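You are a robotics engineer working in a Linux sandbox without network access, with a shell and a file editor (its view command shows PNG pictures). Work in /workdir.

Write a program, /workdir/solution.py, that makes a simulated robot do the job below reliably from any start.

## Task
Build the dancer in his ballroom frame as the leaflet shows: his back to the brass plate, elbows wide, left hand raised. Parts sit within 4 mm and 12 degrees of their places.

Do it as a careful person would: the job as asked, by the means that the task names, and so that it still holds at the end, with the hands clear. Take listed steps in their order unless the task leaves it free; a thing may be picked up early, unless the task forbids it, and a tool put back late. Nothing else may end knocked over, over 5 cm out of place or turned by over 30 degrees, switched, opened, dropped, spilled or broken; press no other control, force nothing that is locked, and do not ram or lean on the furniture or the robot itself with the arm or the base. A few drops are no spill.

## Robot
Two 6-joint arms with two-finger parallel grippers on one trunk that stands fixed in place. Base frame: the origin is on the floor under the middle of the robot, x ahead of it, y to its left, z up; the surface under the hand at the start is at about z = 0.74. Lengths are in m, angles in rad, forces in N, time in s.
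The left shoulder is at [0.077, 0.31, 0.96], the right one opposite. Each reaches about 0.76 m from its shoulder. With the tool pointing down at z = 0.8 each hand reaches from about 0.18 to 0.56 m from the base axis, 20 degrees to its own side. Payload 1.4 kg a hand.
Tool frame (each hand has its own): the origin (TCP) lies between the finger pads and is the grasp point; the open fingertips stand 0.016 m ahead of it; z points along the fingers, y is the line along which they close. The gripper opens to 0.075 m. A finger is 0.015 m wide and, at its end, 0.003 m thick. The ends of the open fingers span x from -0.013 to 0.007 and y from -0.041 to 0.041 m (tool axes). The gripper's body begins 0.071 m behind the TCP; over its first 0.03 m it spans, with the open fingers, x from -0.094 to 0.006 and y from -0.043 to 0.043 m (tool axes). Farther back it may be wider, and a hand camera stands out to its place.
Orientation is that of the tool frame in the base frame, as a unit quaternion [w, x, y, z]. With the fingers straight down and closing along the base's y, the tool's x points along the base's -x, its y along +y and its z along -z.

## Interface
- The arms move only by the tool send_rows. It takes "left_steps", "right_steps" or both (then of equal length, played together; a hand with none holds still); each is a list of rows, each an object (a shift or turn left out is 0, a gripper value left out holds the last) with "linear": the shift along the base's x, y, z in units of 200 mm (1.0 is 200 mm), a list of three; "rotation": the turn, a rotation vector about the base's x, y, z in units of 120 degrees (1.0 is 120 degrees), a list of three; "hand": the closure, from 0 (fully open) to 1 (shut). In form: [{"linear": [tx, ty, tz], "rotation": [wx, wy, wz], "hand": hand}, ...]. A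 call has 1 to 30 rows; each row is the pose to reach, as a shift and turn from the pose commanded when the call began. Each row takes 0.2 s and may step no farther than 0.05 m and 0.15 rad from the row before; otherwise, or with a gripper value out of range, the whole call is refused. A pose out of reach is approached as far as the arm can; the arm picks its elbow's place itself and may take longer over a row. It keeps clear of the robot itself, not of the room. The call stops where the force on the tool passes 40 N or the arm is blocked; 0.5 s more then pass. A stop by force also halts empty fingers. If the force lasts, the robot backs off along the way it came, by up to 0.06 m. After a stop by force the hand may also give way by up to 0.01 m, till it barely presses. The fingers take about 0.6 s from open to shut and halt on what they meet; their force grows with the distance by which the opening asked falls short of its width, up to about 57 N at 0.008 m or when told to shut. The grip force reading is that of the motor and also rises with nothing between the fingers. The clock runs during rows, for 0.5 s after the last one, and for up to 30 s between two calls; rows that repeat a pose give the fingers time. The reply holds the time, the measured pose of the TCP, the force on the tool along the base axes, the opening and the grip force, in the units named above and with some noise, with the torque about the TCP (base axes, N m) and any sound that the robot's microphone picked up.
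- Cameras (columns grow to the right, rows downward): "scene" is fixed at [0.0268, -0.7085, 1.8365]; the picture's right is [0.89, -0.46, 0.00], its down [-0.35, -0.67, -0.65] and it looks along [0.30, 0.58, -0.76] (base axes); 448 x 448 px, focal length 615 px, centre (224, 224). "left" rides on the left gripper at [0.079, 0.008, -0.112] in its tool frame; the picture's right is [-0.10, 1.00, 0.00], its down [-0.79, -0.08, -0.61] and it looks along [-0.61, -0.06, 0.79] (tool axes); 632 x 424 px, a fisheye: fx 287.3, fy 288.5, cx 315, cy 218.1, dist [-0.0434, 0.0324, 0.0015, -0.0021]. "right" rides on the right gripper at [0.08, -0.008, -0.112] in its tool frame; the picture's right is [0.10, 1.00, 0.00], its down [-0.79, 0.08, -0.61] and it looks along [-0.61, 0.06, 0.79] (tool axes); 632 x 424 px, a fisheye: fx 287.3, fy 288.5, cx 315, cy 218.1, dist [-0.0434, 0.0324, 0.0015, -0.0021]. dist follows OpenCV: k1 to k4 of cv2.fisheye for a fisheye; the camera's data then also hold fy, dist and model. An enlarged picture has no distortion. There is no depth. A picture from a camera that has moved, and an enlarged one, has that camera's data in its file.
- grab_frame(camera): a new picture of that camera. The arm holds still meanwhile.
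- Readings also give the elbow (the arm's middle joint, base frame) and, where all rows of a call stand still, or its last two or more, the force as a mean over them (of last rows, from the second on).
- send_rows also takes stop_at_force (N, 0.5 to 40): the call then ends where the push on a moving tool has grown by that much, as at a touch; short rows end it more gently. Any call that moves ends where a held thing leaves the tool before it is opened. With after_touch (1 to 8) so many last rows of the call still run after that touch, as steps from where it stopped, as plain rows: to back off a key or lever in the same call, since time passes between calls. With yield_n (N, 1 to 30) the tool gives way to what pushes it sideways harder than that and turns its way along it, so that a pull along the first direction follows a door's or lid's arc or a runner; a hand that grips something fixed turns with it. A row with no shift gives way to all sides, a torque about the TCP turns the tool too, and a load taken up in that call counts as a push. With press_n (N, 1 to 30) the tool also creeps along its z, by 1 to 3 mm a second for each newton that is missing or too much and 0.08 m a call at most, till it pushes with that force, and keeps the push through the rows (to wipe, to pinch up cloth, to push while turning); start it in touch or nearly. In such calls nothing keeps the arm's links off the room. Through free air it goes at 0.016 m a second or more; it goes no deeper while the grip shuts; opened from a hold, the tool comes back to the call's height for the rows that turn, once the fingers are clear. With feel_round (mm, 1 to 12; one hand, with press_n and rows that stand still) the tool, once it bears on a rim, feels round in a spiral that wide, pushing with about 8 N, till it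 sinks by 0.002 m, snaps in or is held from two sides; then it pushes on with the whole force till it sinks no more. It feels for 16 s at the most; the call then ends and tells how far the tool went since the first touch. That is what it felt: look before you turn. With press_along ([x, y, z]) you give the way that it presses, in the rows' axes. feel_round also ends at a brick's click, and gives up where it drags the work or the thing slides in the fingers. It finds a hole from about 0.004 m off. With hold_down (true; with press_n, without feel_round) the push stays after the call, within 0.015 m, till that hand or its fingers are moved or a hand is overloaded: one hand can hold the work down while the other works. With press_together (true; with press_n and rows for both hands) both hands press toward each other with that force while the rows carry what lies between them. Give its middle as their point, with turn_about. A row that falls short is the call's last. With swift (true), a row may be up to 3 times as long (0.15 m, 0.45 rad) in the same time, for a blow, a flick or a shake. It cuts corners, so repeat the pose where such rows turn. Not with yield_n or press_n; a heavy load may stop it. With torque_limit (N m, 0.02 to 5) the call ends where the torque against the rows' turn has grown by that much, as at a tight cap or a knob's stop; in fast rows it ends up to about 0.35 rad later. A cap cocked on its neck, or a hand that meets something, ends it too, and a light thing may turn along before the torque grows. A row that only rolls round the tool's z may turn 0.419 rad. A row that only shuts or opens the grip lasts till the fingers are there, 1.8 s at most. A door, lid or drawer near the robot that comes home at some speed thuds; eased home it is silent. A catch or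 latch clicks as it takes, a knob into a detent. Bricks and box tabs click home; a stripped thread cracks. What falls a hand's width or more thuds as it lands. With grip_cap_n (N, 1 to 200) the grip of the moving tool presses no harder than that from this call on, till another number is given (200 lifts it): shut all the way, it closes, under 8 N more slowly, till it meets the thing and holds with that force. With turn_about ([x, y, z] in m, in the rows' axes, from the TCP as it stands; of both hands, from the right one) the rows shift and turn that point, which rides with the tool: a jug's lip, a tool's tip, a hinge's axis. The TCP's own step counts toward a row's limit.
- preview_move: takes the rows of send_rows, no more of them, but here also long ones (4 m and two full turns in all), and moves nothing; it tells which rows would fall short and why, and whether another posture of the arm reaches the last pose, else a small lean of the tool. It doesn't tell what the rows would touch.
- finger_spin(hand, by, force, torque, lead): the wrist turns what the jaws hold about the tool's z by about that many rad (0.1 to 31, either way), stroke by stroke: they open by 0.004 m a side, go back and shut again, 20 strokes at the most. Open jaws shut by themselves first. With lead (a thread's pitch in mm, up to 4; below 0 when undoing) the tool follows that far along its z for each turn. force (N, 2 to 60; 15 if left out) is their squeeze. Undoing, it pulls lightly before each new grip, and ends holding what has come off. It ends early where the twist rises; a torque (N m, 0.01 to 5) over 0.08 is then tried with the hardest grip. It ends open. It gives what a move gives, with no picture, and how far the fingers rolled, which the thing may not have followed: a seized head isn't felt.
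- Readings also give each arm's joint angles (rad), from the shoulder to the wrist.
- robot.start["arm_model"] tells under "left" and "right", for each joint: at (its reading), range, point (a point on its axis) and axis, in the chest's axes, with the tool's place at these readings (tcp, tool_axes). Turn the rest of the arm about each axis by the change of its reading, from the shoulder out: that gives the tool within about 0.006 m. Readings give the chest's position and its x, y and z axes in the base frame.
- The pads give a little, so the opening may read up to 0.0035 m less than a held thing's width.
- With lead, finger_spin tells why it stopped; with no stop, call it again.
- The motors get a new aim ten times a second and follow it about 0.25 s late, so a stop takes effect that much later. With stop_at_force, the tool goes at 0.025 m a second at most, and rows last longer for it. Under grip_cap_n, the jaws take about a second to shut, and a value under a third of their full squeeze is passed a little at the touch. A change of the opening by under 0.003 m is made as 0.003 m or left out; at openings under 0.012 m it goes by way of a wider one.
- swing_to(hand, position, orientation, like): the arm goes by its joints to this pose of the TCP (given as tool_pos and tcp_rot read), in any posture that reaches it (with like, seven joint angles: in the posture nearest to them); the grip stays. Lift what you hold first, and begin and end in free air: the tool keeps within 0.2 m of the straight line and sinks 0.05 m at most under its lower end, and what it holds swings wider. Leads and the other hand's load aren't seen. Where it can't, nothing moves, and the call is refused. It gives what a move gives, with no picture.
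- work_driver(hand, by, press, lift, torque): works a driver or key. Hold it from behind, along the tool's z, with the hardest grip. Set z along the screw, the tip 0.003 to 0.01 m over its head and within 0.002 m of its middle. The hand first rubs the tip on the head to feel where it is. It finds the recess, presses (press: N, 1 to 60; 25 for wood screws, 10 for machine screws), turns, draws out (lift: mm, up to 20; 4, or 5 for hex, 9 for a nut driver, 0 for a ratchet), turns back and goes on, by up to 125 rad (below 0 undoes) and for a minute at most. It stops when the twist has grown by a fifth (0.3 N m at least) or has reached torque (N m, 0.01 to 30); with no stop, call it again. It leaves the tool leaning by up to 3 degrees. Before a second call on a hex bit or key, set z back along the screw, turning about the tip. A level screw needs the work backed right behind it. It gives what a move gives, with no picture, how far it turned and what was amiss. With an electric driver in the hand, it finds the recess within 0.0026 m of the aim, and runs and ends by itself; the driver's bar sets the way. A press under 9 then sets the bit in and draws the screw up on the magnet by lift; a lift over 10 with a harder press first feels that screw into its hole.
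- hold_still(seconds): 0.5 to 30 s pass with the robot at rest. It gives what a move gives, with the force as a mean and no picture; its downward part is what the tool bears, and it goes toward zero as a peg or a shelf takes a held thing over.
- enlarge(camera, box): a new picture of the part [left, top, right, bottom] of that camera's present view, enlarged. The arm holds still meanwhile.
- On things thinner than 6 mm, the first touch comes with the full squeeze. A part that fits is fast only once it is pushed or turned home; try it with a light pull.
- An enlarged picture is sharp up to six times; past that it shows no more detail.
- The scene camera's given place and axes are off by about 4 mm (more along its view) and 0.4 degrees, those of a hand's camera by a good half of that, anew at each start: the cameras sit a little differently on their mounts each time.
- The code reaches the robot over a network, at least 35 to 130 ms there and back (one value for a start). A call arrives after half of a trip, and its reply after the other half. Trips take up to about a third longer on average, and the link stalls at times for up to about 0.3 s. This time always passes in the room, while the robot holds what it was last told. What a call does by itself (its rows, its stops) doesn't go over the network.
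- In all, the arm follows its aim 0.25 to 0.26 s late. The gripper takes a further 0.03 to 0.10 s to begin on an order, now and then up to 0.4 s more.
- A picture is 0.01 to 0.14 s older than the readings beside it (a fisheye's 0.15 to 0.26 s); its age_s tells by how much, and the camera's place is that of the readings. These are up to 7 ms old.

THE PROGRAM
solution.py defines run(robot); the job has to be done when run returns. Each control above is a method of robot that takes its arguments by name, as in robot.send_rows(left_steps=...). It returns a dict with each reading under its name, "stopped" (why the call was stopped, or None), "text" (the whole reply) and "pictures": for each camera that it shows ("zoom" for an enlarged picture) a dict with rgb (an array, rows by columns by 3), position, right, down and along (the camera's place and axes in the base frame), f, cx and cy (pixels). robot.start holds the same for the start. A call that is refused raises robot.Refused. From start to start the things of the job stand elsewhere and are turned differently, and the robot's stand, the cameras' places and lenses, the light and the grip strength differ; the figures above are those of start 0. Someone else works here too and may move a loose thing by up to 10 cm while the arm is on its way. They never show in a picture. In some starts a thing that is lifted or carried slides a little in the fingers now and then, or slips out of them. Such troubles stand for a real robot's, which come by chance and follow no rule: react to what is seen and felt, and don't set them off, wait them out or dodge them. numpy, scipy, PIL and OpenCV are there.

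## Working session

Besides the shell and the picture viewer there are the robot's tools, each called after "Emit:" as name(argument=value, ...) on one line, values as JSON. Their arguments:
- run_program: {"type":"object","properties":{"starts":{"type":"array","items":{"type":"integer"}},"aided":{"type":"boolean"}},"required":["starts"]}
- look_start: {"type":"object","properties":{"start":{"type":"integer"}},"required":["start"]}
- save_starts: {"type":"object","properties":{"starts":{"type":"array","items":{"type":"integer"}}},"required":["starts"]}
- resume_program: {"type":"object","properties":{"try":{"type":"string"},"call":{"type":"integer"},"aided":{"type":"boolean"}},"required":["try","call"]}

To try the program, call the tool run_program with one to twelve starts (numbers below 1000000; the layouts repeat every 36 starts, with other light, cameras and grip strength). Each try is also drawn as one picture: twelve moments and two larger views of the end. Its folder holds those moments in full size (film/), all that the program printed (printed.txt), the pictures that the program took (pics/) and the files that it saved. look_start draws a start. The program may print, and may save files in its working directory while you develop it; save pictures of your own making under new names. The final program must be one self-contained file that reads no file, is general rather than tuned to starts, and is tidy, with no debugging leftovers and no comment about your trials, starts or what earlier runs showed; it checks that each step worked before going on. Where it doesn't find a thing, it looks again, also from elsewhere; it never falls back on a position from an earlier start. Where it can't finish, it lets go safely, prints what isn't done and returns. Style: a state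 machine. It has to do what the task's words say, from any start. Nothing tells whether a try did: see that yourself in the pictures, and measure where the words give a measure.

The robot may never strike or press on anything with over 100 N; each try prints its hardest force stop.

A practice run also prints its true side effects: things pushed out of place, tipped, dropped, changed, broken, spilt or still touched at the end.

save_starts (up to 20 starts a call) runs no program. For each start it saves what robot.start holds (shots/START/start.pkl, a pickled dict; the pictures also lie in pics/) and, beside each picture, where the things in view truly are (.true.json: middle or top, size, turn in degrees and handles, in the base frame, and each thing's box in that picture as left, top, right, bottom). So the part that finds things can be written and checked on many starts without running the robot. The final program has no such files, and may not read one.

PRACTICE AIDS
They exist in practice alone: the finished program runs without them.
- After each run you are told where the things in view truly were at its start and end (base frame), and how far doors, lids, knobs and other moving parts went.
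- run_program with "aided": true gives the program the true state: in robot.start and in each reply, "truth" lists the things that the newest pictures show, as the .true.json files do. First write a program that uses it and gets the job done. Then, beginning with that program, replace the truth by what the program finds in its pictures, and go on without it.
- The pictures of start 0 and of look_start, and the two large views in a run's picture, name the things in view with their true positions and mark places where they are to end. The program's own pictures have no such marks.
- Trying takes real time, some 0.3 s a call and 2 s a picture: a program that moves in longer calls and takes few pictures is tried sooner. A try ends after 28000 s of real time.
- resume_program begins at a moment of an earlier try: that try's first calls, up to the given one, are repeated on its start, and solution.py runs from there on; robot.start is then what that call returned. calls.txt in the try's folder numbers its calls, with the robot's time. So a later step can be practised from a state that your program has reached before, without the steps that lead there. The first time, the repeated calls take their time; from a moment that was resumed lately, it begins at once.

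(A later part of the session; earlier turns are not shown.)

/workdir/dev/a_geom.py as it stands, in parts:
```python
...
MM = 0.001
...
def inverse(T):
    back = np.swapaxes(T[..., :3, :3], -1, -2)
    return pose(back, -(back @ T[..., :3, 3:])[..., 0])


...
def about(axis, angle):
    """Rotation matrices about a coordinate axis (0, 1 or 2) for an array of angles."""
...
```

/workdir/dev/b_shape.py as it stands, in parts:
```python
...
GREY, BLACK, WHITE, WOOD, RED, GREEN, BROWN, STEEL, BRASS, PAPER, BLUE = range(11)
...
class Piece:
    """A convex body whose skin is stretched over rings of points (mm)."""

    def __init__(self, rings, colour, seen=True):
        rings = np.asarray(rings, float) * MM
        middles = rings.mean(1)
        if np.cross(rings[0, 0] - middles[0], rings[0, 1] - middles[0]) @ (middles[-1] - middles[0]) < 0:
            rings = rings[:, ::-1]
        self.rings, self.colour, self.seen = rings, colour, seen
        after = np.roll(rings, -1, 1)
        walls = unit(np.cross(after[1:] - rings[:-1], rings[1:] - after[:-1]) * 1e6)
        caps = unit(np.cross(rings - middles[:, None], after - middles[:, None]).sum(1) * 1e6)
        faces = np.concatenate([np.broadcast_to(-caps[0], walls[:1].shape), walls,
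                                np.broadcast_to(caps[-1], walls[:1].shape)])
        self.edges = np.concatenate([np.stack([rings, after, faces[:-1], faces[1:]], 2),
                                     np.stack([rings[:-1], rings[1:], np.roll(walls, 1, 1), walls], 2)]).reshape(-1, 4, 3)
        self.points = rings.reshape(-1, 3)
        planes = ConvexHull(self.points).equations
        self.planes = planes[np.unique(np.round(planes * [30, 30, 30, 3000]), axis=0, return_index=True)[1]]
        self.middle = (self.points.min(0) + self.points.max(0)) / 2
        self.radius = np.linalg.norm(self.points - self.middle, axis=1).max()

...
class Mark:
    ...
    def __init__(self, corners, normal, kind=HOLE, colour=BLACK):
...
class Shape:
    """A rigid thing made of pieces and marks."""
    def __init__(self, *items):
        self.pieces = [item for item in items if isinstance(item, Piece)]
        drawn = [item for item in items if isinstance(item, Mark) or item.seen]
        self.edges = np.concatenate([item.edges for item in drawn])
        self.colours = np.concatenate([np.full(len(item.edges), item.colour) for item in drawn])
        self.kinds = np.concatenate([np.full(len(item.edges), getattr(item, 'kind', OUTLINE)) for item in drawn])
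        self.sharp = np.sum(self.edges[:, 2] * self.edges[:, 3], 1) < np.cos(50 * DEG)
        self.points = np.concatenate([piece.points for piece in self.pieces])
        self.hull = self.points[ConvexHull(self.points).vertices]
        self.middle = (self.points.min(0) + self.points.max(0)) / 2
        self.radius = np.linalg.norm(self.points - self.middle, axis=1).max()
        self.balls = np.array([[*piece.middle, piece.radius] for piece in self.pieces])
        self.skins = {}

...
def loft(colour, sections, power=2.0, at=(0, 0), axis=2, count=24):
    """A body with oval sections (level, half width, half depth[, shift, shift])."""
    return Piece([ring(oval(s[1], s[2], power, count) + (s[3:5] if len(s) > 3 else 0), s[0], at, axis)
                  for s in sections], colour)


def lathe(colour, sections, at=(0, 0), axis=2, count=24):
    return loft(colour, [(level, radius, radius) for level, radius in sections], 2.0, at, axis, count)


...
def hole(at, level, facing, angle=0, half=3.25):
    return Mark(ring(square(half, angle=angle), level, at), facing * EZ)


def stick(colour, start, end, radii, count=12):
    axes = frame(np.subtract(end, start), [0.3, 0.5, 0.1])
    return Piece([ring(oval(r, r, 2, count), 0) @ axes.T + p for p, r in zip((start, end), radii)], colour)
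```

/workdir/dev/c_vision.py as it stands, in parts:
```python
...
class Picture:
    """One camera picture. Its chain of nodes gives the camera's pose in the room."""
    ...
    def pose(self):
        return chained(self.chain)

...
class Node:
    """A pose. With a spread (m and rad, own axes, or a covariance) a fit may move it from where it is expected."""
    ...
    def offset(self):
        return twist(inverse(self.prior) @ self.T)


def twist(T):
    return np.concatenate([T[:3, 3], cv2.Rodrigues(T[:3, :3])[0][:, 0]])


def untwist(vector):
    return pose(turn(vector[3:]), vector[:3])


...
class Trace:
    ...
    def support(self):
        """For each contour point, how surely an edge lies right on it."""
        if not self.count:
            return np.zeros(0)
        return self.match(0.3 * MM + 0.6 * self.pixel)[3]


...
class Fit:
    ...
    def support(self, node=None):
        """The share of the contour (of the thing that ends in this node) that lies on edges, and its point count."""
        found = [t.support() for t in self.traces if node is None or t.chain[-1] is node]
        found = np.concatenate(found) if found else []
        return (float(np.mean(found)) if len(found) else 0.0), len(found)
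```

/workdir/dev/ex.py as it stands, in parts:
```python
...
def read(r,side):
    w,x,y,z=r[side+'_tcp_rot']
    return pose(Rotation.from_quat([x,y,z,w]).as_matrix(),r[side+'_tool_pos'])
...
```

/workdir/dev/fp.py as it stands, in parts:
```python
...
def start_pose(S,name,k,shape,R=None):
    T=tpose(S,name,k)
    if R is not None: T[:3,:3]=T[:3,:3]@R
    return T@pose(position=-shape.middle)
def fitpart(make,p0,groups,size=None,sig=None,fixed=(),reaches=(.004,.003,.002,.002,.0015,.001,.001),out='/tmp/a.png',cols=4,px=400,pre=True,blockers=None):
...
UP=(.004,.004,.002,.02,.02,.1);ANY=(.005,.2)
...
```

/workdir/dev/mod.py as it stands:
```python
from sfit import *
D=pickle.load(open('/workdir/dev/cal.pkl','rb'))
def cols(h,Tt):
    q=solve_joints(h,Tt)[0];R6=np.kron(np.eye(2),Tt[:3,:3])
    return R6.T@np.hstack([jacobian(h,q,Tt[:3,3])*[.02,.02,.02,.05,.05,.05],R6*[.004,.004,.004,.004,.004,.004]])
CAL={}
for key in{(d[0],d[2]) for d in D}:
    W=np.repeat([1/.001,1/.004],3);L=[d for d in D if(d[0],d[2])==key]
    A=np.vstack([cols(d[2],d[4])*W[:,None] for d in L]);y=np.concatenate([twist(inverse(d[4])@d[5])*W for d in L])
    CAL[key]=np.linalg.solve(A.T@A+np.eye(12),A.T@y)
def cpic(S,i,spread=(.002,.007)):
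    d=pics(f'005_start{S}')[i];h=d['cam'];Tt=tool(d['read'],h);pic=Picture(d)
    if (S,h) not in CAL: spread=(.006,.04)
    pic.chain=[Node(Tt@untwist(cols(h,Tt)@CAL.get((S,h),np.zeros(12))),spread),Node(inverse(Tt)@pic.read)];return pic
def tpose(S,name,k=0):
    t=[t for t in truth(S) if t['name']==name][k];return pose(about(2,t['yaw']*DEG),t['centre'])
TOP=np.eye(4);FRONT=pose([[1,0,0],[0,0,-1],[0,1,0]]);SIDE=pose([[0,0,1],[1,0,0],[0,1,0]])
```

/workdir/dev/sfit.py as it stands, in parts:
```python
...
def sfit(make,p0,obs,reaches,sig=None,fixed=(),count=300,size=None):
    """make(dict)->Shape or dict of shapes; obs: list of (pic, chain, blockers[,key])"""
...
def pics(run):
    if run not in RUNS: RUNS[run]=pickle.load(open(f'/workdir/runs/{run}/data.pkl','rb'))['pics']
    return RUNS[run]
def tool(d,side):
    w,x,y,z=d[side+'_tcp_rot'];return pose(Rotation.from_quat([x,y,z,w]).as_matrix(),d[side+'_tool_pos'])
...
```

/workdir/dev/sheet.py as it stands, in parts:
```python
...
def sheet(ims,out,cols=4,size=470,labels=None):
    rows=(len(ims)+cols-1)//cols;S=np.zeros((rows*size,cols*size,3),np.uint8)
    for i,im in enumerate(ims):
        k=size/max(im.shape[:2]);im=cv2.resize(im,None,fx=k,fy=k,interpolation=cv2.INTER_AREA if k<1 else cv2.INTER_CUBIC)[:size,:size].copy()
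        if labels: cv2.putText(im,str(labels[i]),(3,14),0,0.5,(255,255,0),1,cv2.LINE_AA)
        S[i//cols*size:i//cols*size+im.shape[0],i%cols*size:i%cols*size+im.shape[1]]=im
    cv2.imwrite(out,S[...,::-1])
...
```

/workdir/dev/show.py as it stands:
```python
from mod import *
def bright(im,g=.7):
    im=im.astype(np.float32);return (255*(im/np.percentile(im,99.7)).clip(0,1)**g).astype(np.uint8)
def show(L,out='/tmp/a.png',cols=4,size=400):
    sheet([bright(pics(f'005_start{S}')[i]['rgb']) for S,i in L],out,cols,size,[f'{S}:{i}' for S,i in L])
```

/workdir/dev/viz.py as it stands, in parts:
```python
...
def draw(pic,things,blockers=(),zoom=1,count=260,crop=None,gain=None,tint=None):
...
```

View /tmp/a.png

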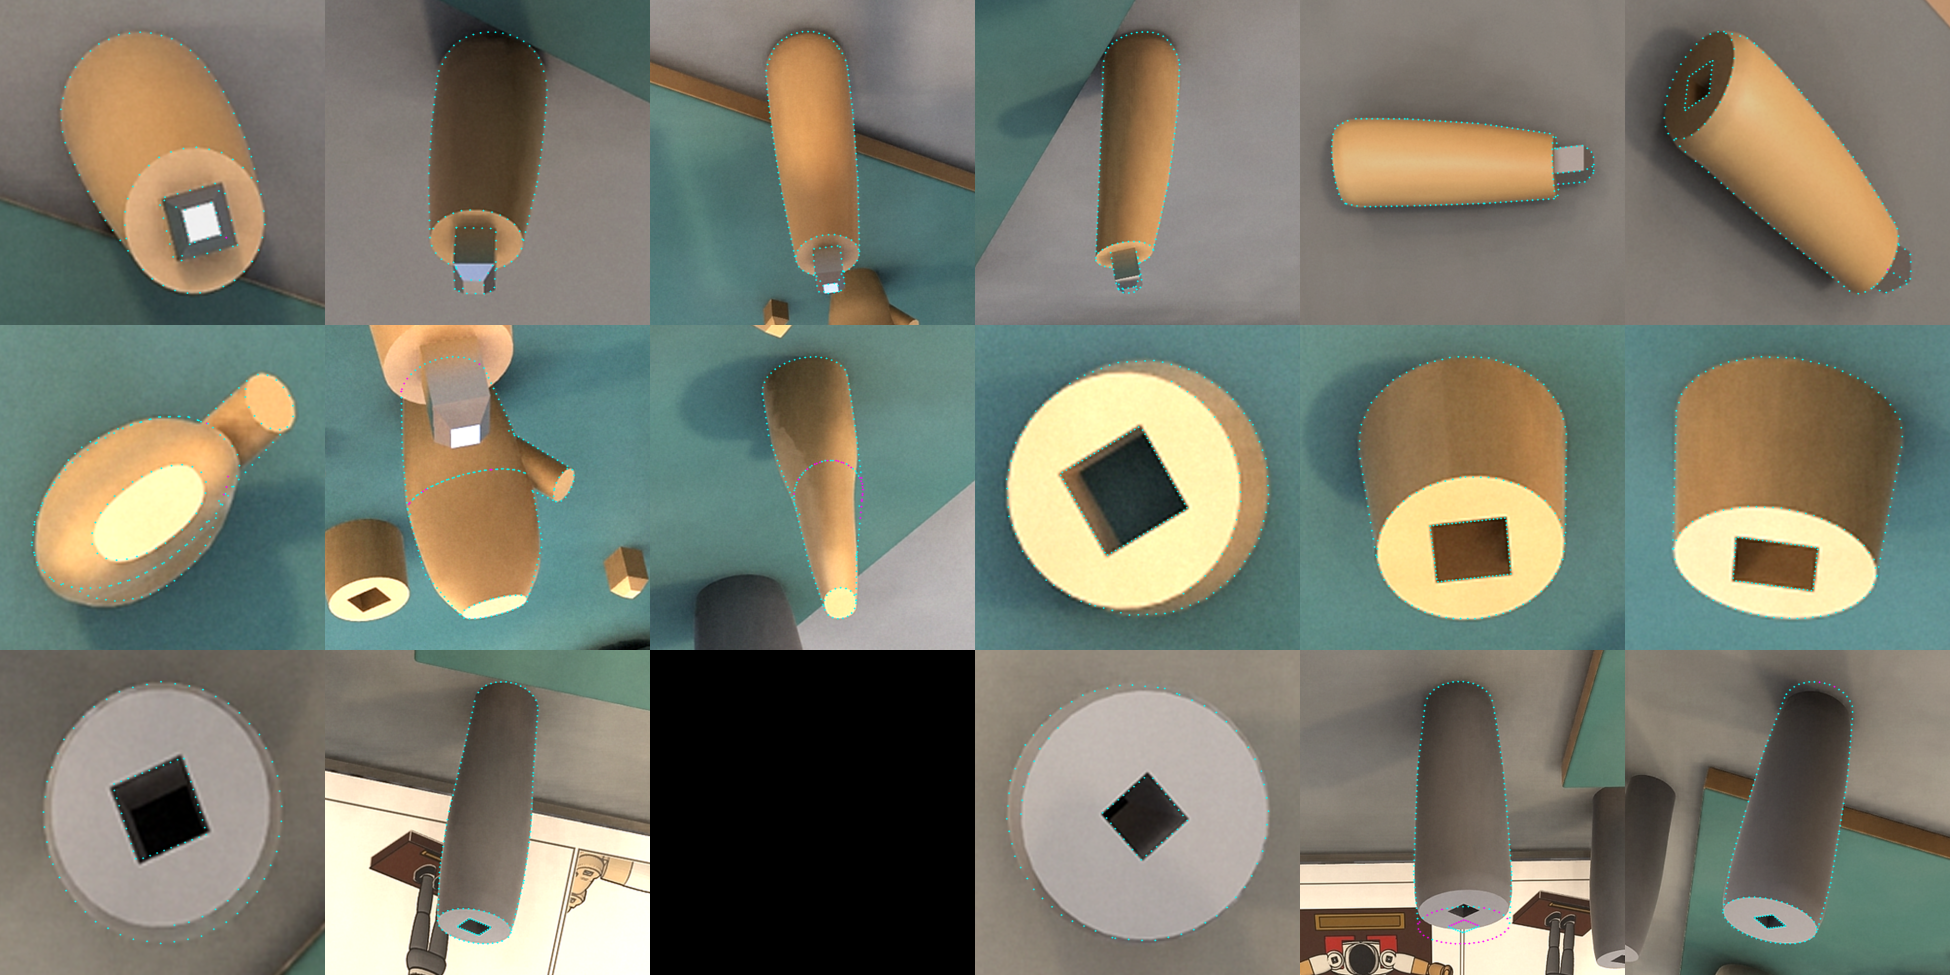

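```bash
cd /workdir/dev; cat > m_rest2.py <<'E'
from fp import *
def rh(p):
    b=loft(WOOD,[(0,p['a0'],p['b0']),(8,p['a1'],p['b1']),(17,p['a2'],p['b2']),(28,p['a3'],p['b3']),(p['h'],p['a4'],p['b4'])],count=20)
    return Shape(b,stick(WOOD,(0,p['ty0'],p['tz0']),(0,p['ty1'],p['tz1']),(3.2,p['tr'])))
p0=dict(a0=7,b0=7,a1=6.8,b1=8,a2=5,b2=10,a3=3.8,b3=9,h=37,a4=2.6,b4=5,ty0=-6,tz0=12,ty1=-14,tz1=21,tr=2.6);s=rh(p0)
fitpart(rh,p0,[(11,[42,43,44],start_pose(11,'raised hand',0,s),UP)],size=(14,26,37),cols=3,px=325,out='/tmp/b.png',pre=10)
def leg(p):
    return Shape(lathe(GREY,[(0,p['a0']),(.3*p['h'],p['a1']),(.55*p['h'],p['a2']),(.78*p['h'],p['a3']),(p['h'],p['a4'])],count=20),hole((0,0),p['h'],1,half=3.05))
fitpart(leg,dict(a0=9.4,a1=11.7,a2=12.6,a3=13.2,a4=12.3,h=60),[(0,[40,41,42],pose(about(2,45*DEG),(.546,-.222,.741)),(.004,.004,.001,.005,.005,.1))],cols=3,px=325,out='/tmp/c.png',pre=12,sig=dict(h=4))
def head(p):
    egg=loft(WOOD,[(0,p['a0'],p['b0'],0,p['y0']),(6,p['a1'],p['b1'],0,p['y1']),(14,p['a2'],p['b2'],0,p['y2']),(22,p['a3'],p['b3'],0,p['y3']),(p['zc'],p['a4'],p['b4'],0,p['y4'])],count=20)
    cap=loft(BLACK,[(p['zc'],p['c0'],p['d0'],0,p['yc']),(p['zc']+5,p['c1'],p['d1'],0,p['yc']),(p['h']-4,p['c2'],p['d2'],0,p['yc']),(p['h']-1,p['c3'],p['d3'],0,p['yc']),(p['h'],2.5,3,0,p['yc'])],count=20)
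    back=loft(BLACK,[(p['zb'],p['e0'],p['f0'],0,p['yb']),(20,p['e1'],p['f1'],0,p['yb']),(p['zc'],p['e2'],p['f2'],0,p['yb'])],count=20)
    nose=stick(WOOD,(0,p['ny'],p['nz']),(0,p['ny']-2.5,p['nz']+8),(2.4,1.5),8)
    return Shape(egg,cap,back,nose)
p0=dict(a0=8,b0=8,y0=0,a1=11.5,b1=12.5,y1=0,a2=14,b2=15.5,y2=0,a3=15,b3=16.5,y3=0,zc=29,a4=14.5,b4=16,y4=0,c0=15,d0=16.5,yc=0,c1=13.5,d1=15,c2=10,d2=11,c3=6,d3=6.5,h=44,zb=10,e0=10,f0=10,yb=-5,e1=14,f1=12.5,e2=14.5,f2=12.5,ny=17,nz=15)
fitpart(head,p0,[(0,[33,34,36,21,22],pose(about(2,(67-90)*DEG),(.456,-.077,.749)),(.004,.004,.001,.005,.005,.15))],cols=6,px=325,out='/tmp/d.png',pre=12,sig=dict(h=4,zc=3,zb=3))
I={k:cv2.imread(f'/tmp/{k}.png') for k in 'bcd'}
cv2.imwrite('/tmp/a.png',np.vstack([np.hstack([I['b'],I['c']]),I['d']]))
E
time python3 m_rest2.py
```

```text
a0=7.05(0.1) b0=7.04(0.2) a1=7.18(0.1) b1=8.92(0.1) a2=5.42(0.1) b2=10.03(0.1) a3=4.00(0.1) b3=9.47(0.1) h=36.95(0.2) a4=2.63(0.1) b4=5.36(0.1) ty0=-5.56(1.0) tz0=11.31(1.1) ty1=-14.47(0.1) tz1=20.95(0.3) tr=2.55(0.1)
support [0.84, 0.82, 0.84]
size [14.36 26.36 36.95] mid [ 0.   -3.15 18.48]
pose [528.68 499.83 749.06] [  0.43   0.15 134.83]
a0=9.65(0.1) a1=11.90(0.1) a2=12.69(0.1) a3=13.48(0.1) a4=12.59(0.1) h=58.97(0.4)
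support [0.91, 0.91, 0.91]
size [26.96 26.96 58.97] mid [ 0.    0.   29.48]
pose [ 546.79 -222.14  740.72] [-0.08  0.09 44.8 ]
a0=7.02(0.3) b0=7.99(0.5) y0=0.79(0.6) a1=11.24(0.2) b1=13.23(0.3) y1=1.18(0.5) a2=14.22(0.2) b2=16.55(0.2) y2=0.06(0.5) a3=15.15(0.2) b3=17.51(0.2) y3=-1.12(0.5) zc=27.07(0.3) a4=15.38(0.1) b4=17.69(0.1) y4=-0.59(0.5) c0=15.39(0.1) d0=17.67(0.1) yc=-0.56(0.5) c1=14.72(0.2) d1=16.85(0.2) c2=11.05(0.2) d2=13.35(0.2) c3=6.73(0.5) d3=8.25(0.5) h=42.43(0.3) zb=12.27(0.3) e0=10.59(0.4) f0=10.51(0.3) yb=-5.30(0.6) e1=14.97(0.3) f1=13.02(0.3) e2=15.48(0.1) f2=12.89(0.2) ny=17.44(0.6) nz=12.98(0.4)
support [0.8, 0.83, 0.81, 0.83, 0.86]
size [30.95 38.28 42.43] mid [ 0.    0.51 21.21]
pose [456.47 -77.96 748.2 ] [  0.21  -0.03 -27.67]
real	0m5.004s
user	0m4.992s
sys	0m0.167s
```

View /tmp/a.png

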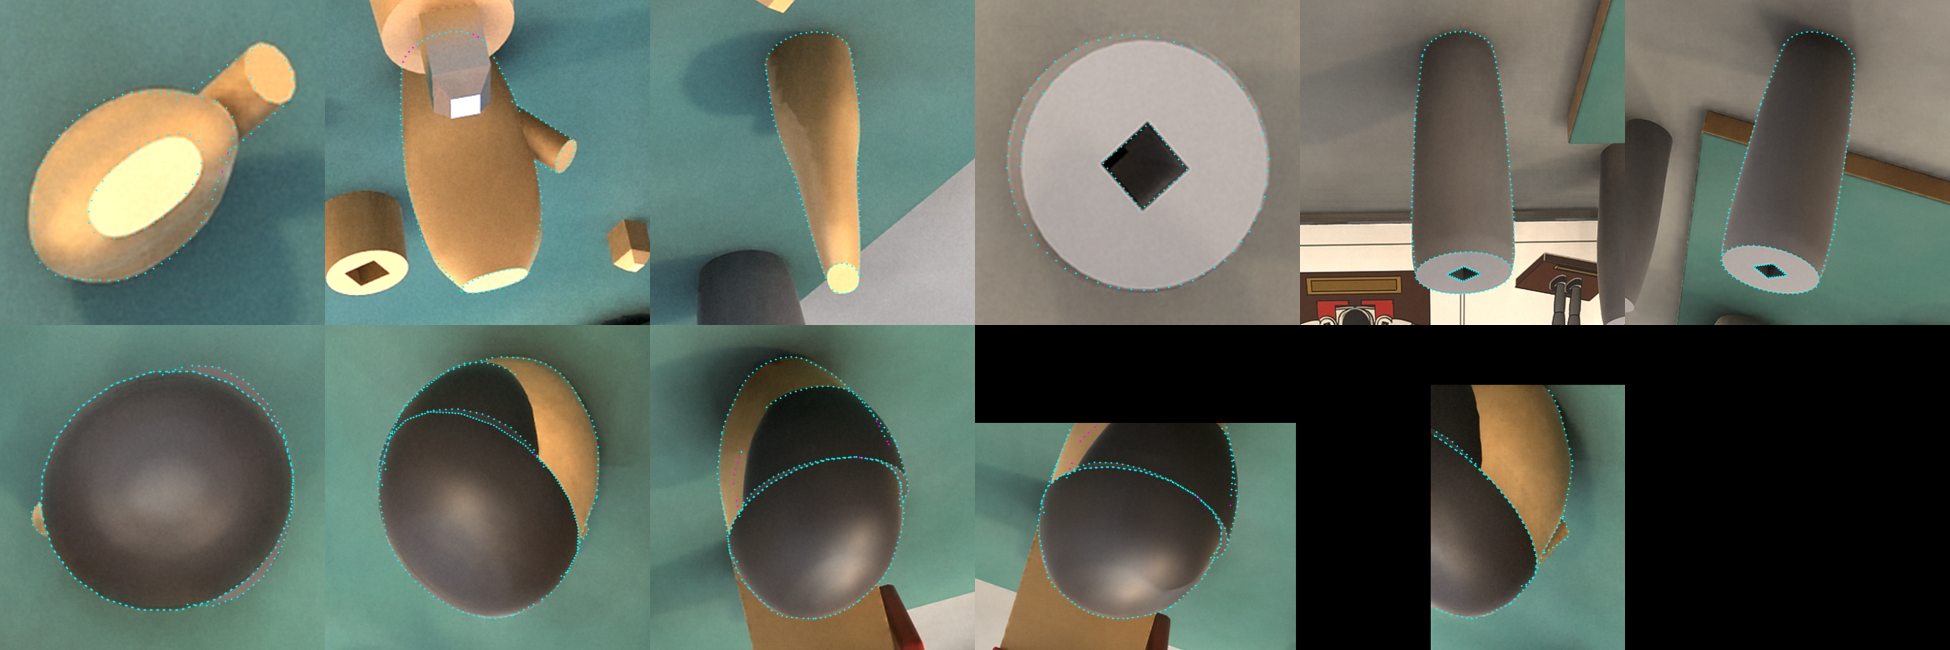

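```bash
cd /workdir/dev; python3 - <<'E'
from show import *
P=pics('006_start12')
I=[13,14,19,20,21,22,23,25,26,28,29,31,32,34,35,37,38,40,41,43]
sheet([bright(P[i]['rgb'],.55) for i in I],'/tmp/a.png',5,390,[f"{i} {P[i]['cam']} {P[i]['read']['left_opening']:.3f} {P[i]['read']['right_opening']:.3f}" for i in I])
E
```

```text
(no output)
```

View /tmp/a.png

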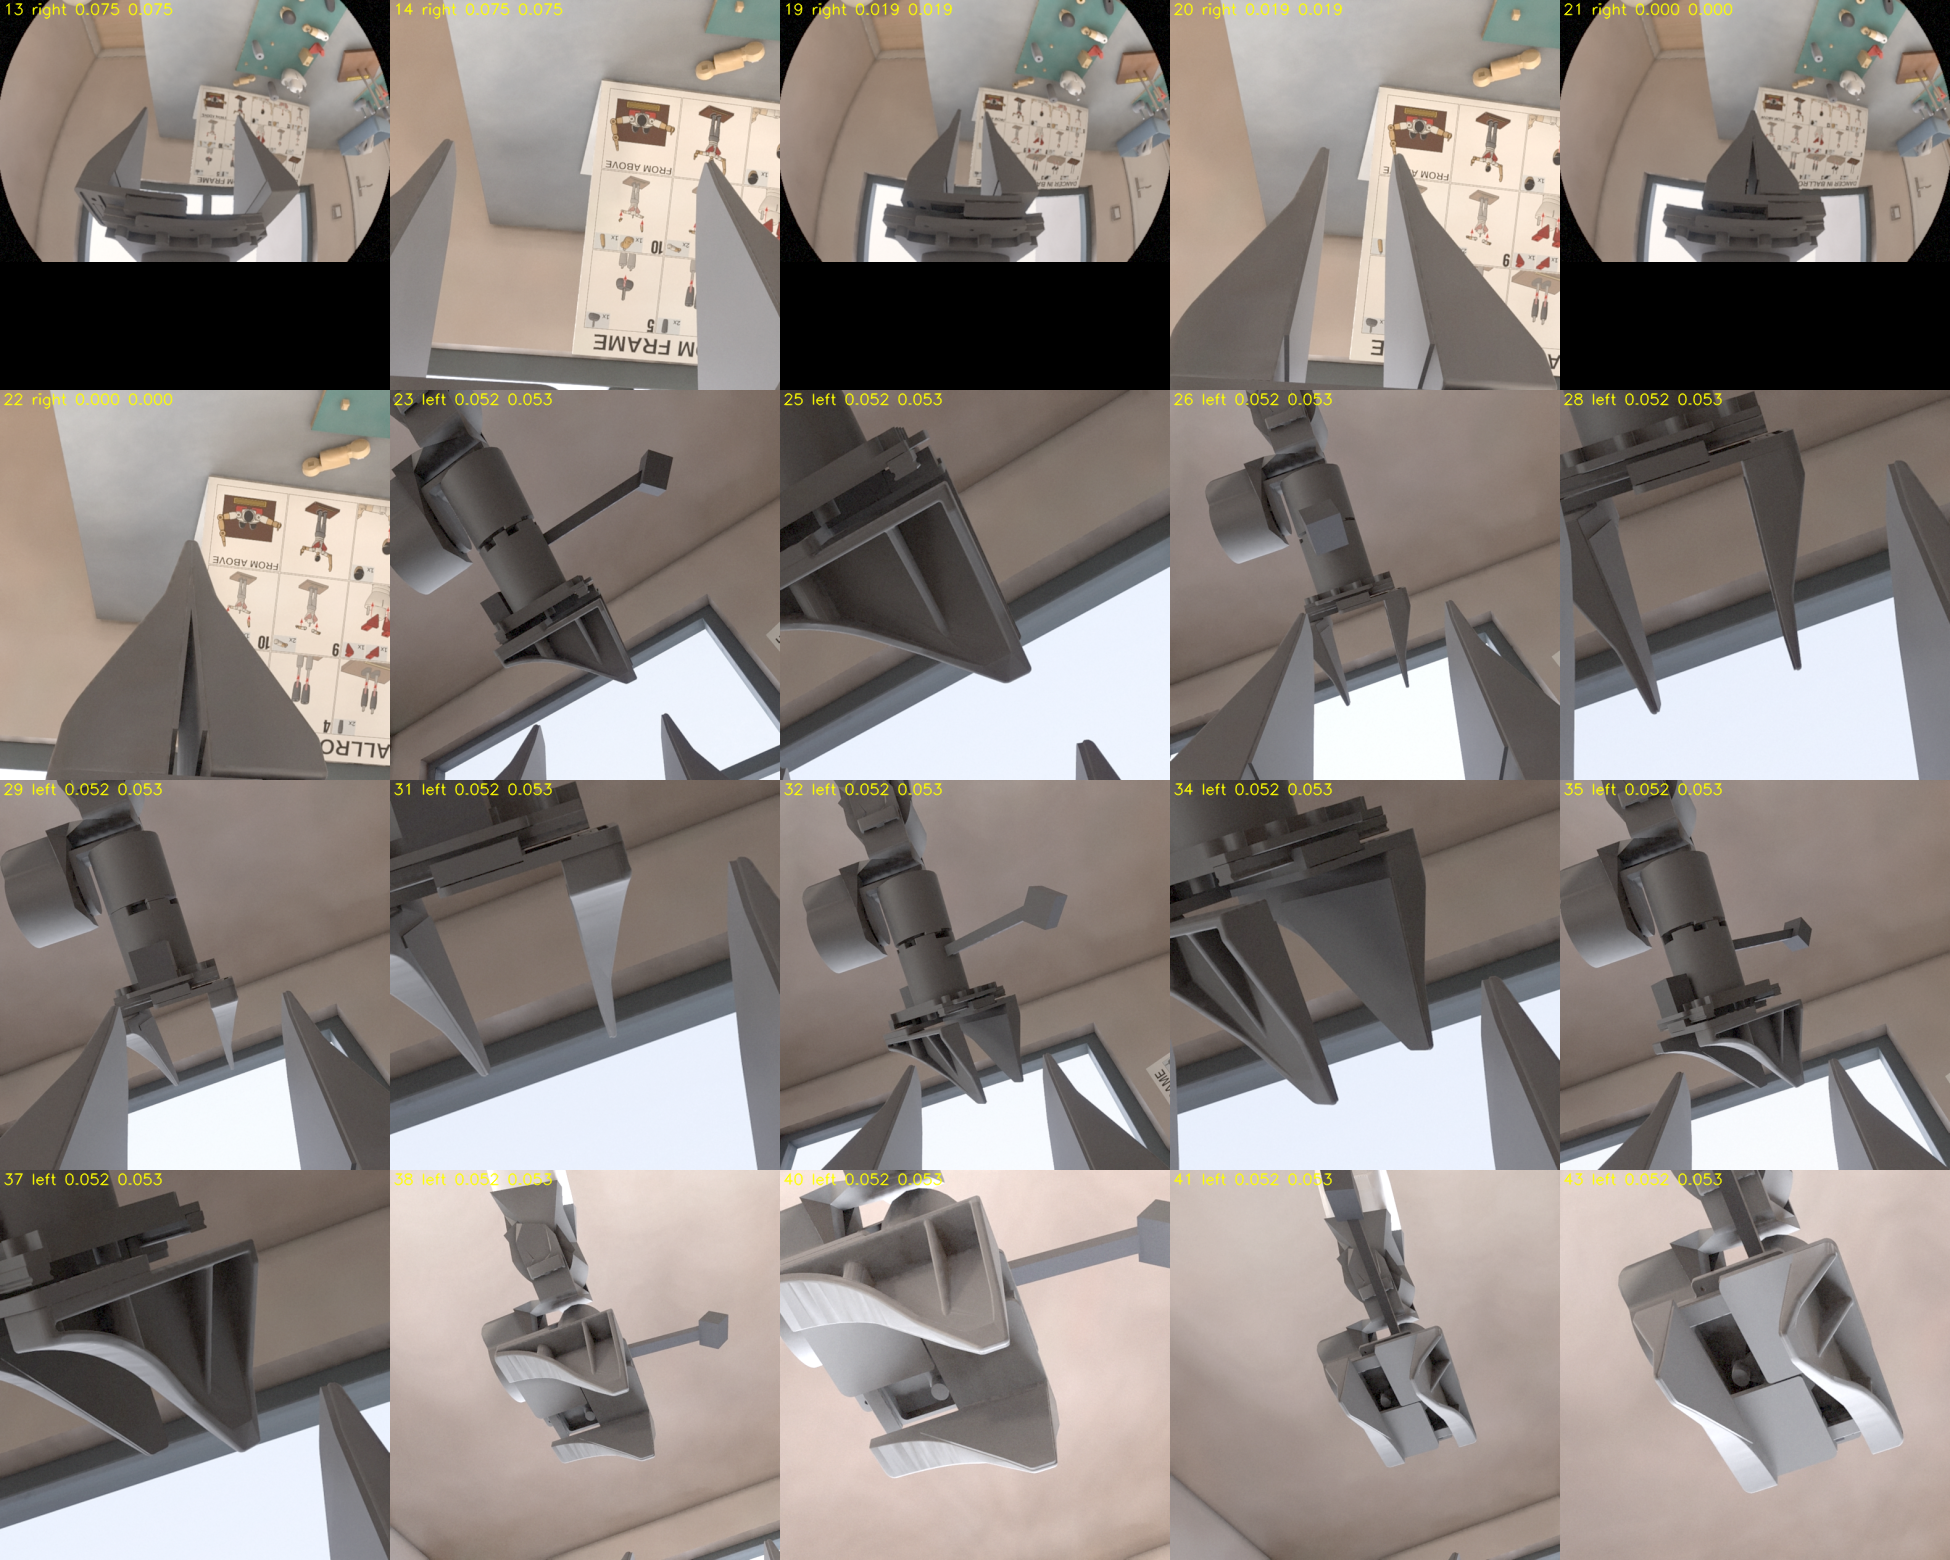

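```bash
cd /workdir/dev; cat > m_grip.py <<'E'
from fp import *
P=pics('006_start12')
def rect(x0,x1,y0,y1,y2,z,s):
    return [[x0,s*y0,z],[x1,s*y0,z],[x1,s*y1,z],[x0,s*y2,z]]
def finger(p,s):
    A=[rect(p['x00'],p['x01'],p['i0'],p['t0'],p['t0'],p['z0'],s),rect(p['x10'],p['x11'],p['i1'],p['t1'],p['u1'],p['z1'],s)]
    B=[A[1],rect(p['x20'],p['x21'],p['i2'],p['t2'],p['u2'],-35,s)]
    C=[B[1],rect(p['x30'],p['x31'],p['i3'],p['t3'],p['u3'],p['z3'],s)]
    return Shape(Piece(A,BLACK),Piece(B,BLACK),Piece(C,BLACK))
def make(p): return {1:finger(p,1),-1:finger(p,-1)}
p0=dict(x00=-4,x01=5,i0=0,t0=3,z0=14,x10=-19,x11=6,i1=0,t1=7,u1=6,z1=-10,x20=-40,x21=6,i2=.5,t2=14,u2=11,x30=-85,x31=6,i3=1.5,t3=20,u3=14,z3=-58)
S=make(p0)
mount=Node(inverse(tool(P[13]['read'],'right'))@Picture(P[13]).read,(.002,.004))
obs=[];views=[]
def add(pic,w):
    ch={s:[Node(pose(position=(0,s*w/2,0)))] for s in(1,-1)}
    for s in(1,-1): obs.append((pic,ch[s],[(S[-s],ch[-s])],s))
    views.append((pic,ch))
for i in(14,16,18,20):
    pic=Picture(P[i]);pic.chain=[mount];add(pic,P[i]['read']['right_opening'])
for i in(25,28,31,34,37,40,43):
    pic=Picture(P[i]);Tt=tool(P[i]['read'],'right');C0=inverse(Tt)@pic.read;w=P[i]['read']['right_opening']
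    ch={s:[Node(pose(position=(0,s*w/2,0)))] for s in(1,-1)};best=(-1,);rng=np.random.default_rng(0)
    for k in range(40):
        n=Node(np.eye(4),(.02,.08));n.T=untwist(rng.normal(size=6)*np.repeat((.012,.03),3));pic.chain=[n,Node(C0)]
        f=Fit([(pic,[(S[s],ch[s]) for s in(1,-1)],[])],(.02,.012,.008,.005,.003),90);sc=f.support()[0]*(f.support()[1]>60)
        if sc>best[0]: best=(sc,n)
    pic.chain=[best[1],Node(C0)];print(i,round(best[0],2),twist(best[1].T)*1000);add(pic,w)
p=sfit(make,p0,obs,(.005,.004,.003,.002,.002,.0015,.001),sig={k:3 for k in p0}|dict(i0=.3,i1=.3),count=200)
S=make(p);print('mount',mount.offset()*1000)
sheet([draw(pic,[(S[s],ch[s]) for s in(1,-1)],count=200,gain=2.5) for pic,ch in views],'/tmp/a.png',4,480)
pickle.dump([(v[0].pose) for v in views],open('/tmp/gv.pkl','wb'))
E
time python3 m_grip.py
```

```text
25 0.78 [ 19.12 -41.97  13.04  38.15  92.38  50.9 ]
28 0.68 [ -7.75 -22.96  15.25 103.38 173.17   9.19]
31 0.64 [  11.57   28.44    9.33 -120.82  -88.51   56.44]
34 0.63 [-14.   -45.26  20.94  31.74  91.51 107.52]
37 0.67 [   6.81    3.97    9.37    5.14   80.87 -543.19]
40 0.59 [  6.1  -34.36 -36.02 -36.58  -2.63 110.81]
43 0.55 [ -9.69 -12.75  23.68 -64.45 -80.48 125.34]
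x00=-5.34(1.0) x01=5.98(0.9) i0=0.03(0.1) t0=2.54(0.1) z0=7.03(0.2) x10=-18.73(0.9) x11=6.78(0.9) i1=-0.09(0.1) t1=4.60(0.1) u1=0.43(0.1) z1=-7.74(0.1) x20=-40.37(0.9) x21=6.99(0.9) i2=1.38(0.1) t2=13.14(0.1) u2=12.84(0.1) x30=-84.22(1.0) x31=7.45(0.9) i3=3.39(0.1) t3=24.46(0.1) u3=18.10(0.2) z3=-62.85(0.1)
support [0.69, 0.73, 0.71, 0.73, 0.71, 0.75, 0.75, 0.79, 0.78, 0.87, 0.79, 0.8, 0.72, 0.74, 0.77, 0.72, 0.7, 0.72, 0.7, 0.71, 0.53, 0.62]
mount [ 0.45  4.33 -2.42 -5.45  0.06 -0.24]
real	0m8.704s
user	0m8.693s
sys	0m0.176s
```

View /tmp/a.png

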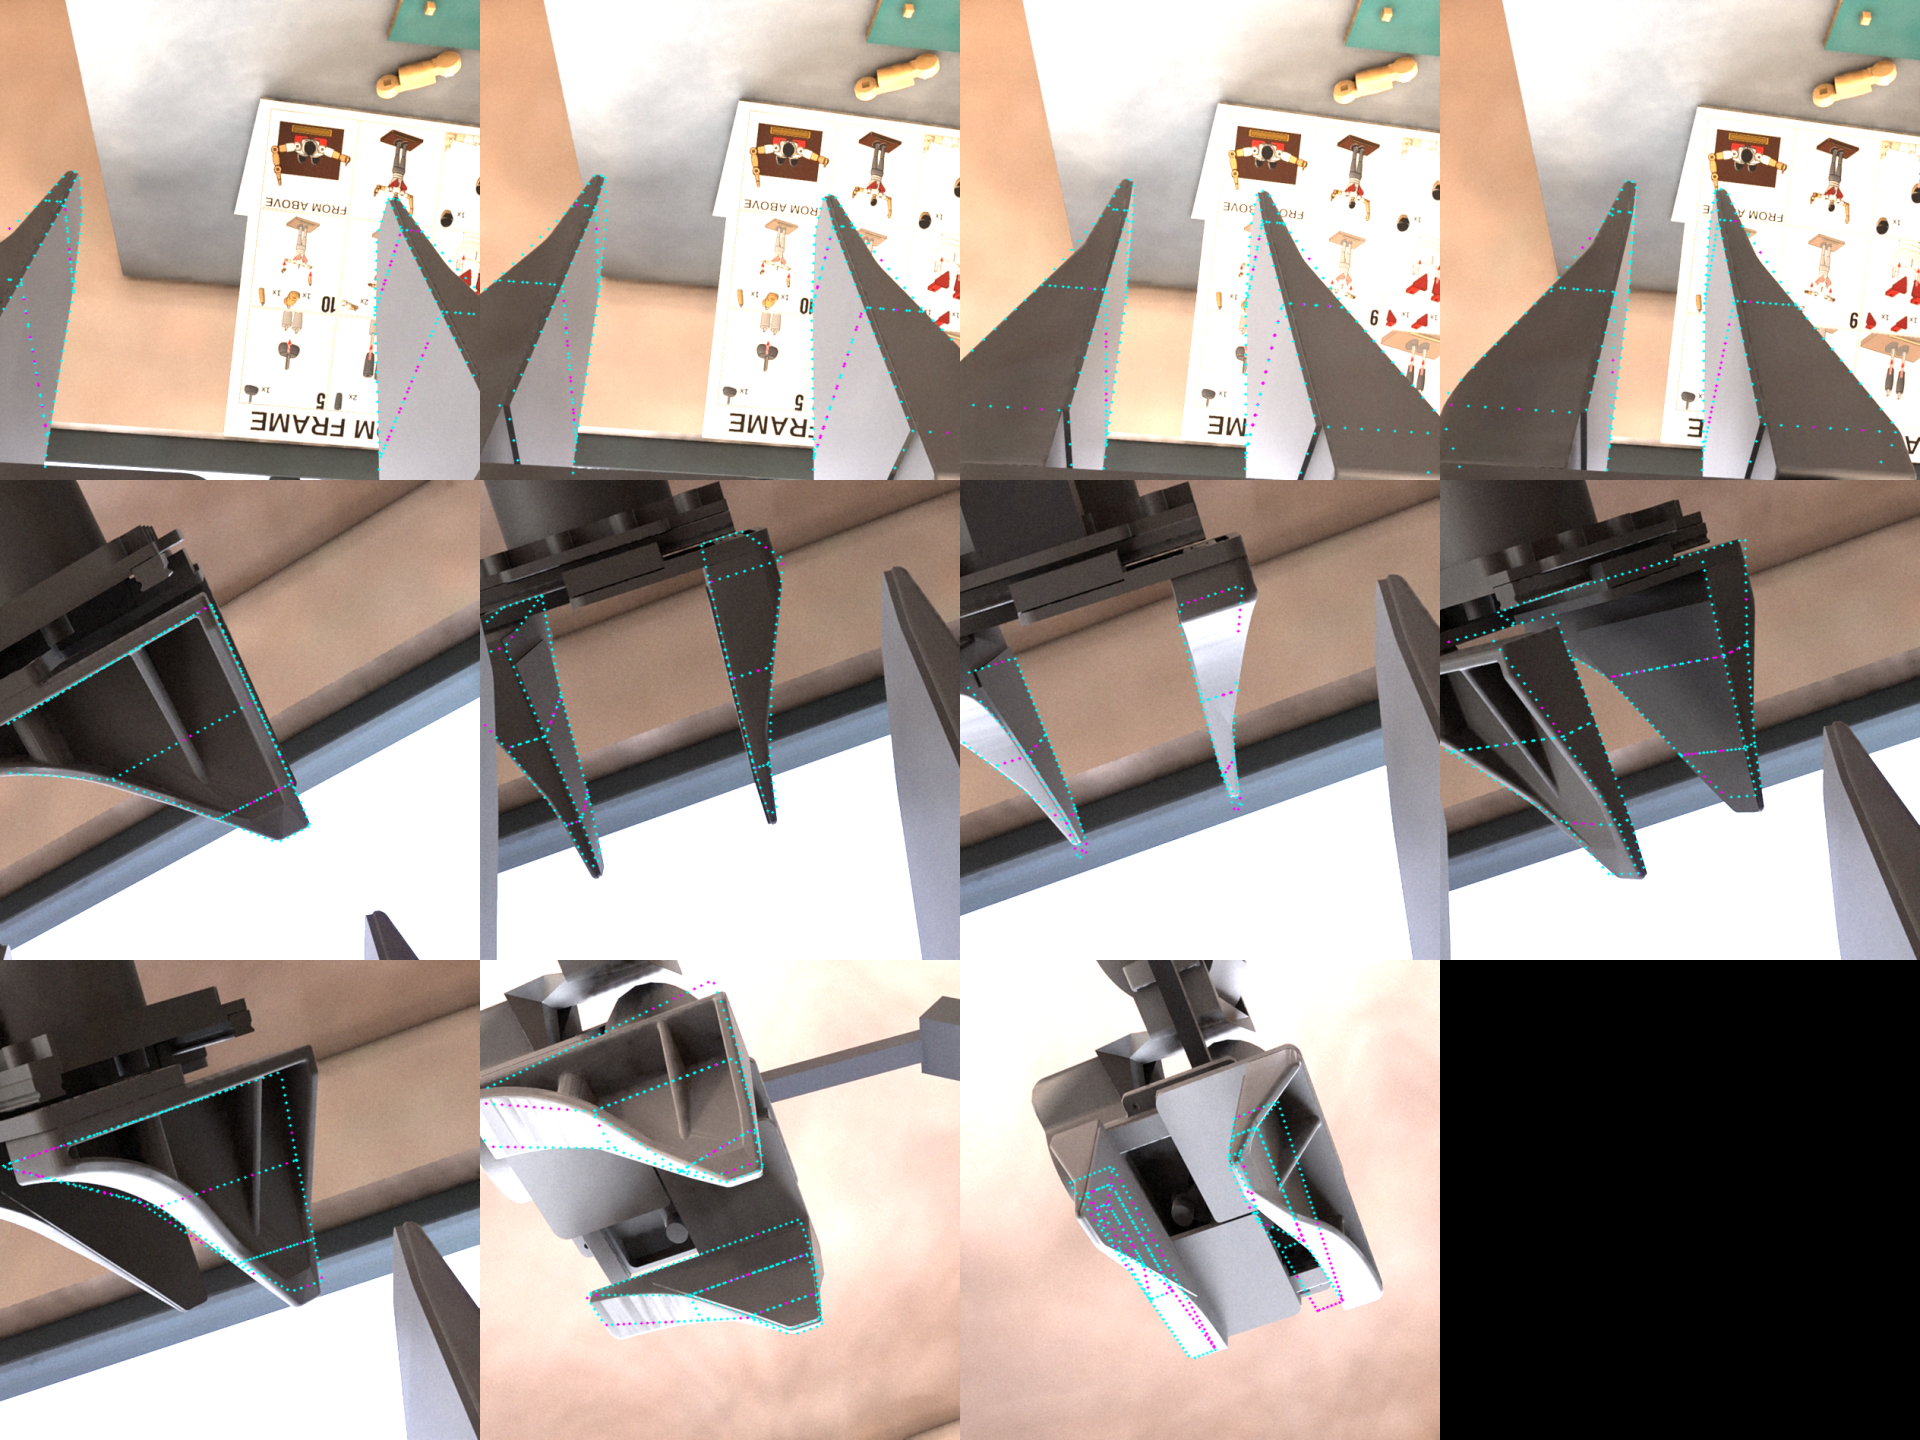

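```bash
cd /workdir/dev; python3 - <<'E'
import re
s=open('b_shape.py').read()
s=s.replace('''    def __init__(self, rings, colour, seen=True):
        rings = np.asarray(rings, float) * MM''','''    def __init__(self, rings, colour, seen=True, solid=True):
        rings = np.asarray(rings, float) * MM''')
s=s.replace("self.rings, self.colour, self.seen = rings, colour, seen","self.rings, self.colour, self.seen, self.solid = rings, colour, seen, solid")
s=s.replace("self.pieces = [item for item in items if isinstance(item, Piece)]","self.pieces = [item for item in items if isinstance(item, Piece) and item.solid]")
s+='''

def hollowed(rings, colour):
    """The pieces of a body that isn't convex along its length."""
    return [Piece(rings, colour, solid=False)] + [Piece(rings[k:k + 2], colour, seen=False) for k in range(len(rings) - 1)]
'''
open('b_shape.py','w').write(s)
E
cat > m_grip.py <<'E'
from fp import *
P=pics('006_start12')
def rect(x0,x1,y0,y1,y2,z,s):
    return [[x0,s*y0,z],[x1,s*y0,z],[x1,s*y1,z],[x0,s*y2,z]]
def finger(p,s):
    R=[rect(p['x00'],p['x01'],p['i0'],p['t0'],p['t0'],p['z0'],s),rect(p['x10'],p['x11'],p['i1'],p['t1'],p['t1'],p['z1'],s),
       rect(p['x20'],p['x21'],p['i2'],p['t2'],p['u2'],-38,s),rect(p['x30'],p['x31'],p['i3'],p['t3'],p['u3'],p['z3'],s),rect(p['x40'],p['x41'],p['i4'],p['t4'],p['u4'],p['z4'],s)]
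    return Shape(*hollowed(R,BLACK))
def make(p): return {1:finger(p,1),-1:finger(p,-1)}
p0=dict(x00=-5,x01=5,i0=0,t0=2.5,z0=10,x10=-20,x11=6,i1=0,t1=5.5,z1=-12,x20=-43,x21=6,i2=1,t2=15,u2=12,x30=-70,x31=6,i3=2.5,t3=22,u3=16,z3=-53,x40=-92,x41=6,i4=3,t4=22,u4=17,z4=-62)
S=make(p0);obs=[];views=[];mounts=[]
def add(pic,w):
    ch={s:[Node(pose(position=(0,s*w/2,0)))] for s in(1,-1)}
    for s in(1,-1): obs.append((pic,ch[s],[(S[-s],ch[-s])],s))
    views.append((pic,ch))
mount=Node(inverse(tool(P[13]['read'],'right'))@Picture(P[13]).read,(.002,.004));mounts.append(mount)
for i in(14,16,18,20):
    pic=Picture(P[i]);pic.chain=[mount];add(pic,P[i]['read']['right_opening'])
G=pickle.load(open('/tmp/gv.pkl','rb'))
for i,T in zip((25,28,31,34,40),[G[k] for k in(4,5,6,7,9)]):
    pic=Picture(P[i]);C0=inverse(tool(P[i]['read'],'right'))@pic.read;n=Node(np.eye(4),(.03,.1));n.T=T@inverse(C0);pic.chain=[n,Node(C0)];add(pic,P[i]['read']['right_opening'])
for k in range(14):
    st=pickle.load(open(f'/workdir/shots/{k}/start.pkl','rb'))
    for h in('left','right'):
        pic=Picture(st['pictures'][h]);m=Node(inverse(tool(st,h))@pic.read,(.002,.004));pic.chain=[m];mounts.append(m);add(pic,st[h+'_opening'])
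p=sfit(make,p0,obs,(.005,.004,.003,.002,.002,.0015,.001),sig={k:3 for k in p0}|dict(i0=.3,i1=.3),count=200)
S=make(p);M=np.array([m.offset()*1000 for m in mounts]);print('mount',M[0],M.mean(0),M.std(0))
sheet([draw(pic,[(S[s],ch[s]) for s in(1,-1)],count=200,gain=2) for pic,ch in views[:12]],'/tmp/a.png',4,440)
pickle.dump([(v[0].pose) for v in views],open('/tmp/gv2.pkl','wb'))
E
time python3 m_grip.py | grep -v support
```

```text
x00=-5.38(0.4) x01=6.43(0.4) i0=-0.34(0.1) t0=2.34(0.1) z0=13.42(0.4) x10=-28.06(0.5) x11=6.62(0.4) i1=0.48(0.1) t1=6.83(0.1) z1=-12.59(0.5) x20=-51.43(0.6) x21=6.28(0.4) i2=2.26(0.1) t2=17.84(0.2) u2=16.83(0.3) x30=-64.01(0.6) x31=6.52(0.4) i3=3.02(0.1) t3=22.78(0.1) u3=23.13(0.3) z3=-50.82(0.5) x40=-79.80(0.5) x41=8.06(0.4) i4=4.25(0.1) t4=23.14(0.1) u4=24.38(0.1) z4=-63.17(0.4)
mount [ 0.25  0.54  3.73 -1.16  1.47  0.66] [ 0.4   0.24 -0.09  0.48  0.62 -0.89] [1.28 1.52 2.56 2.75 2.45 2.38]
real	0m5.718s
user	0m8.839s
sys	0m0.277s
```

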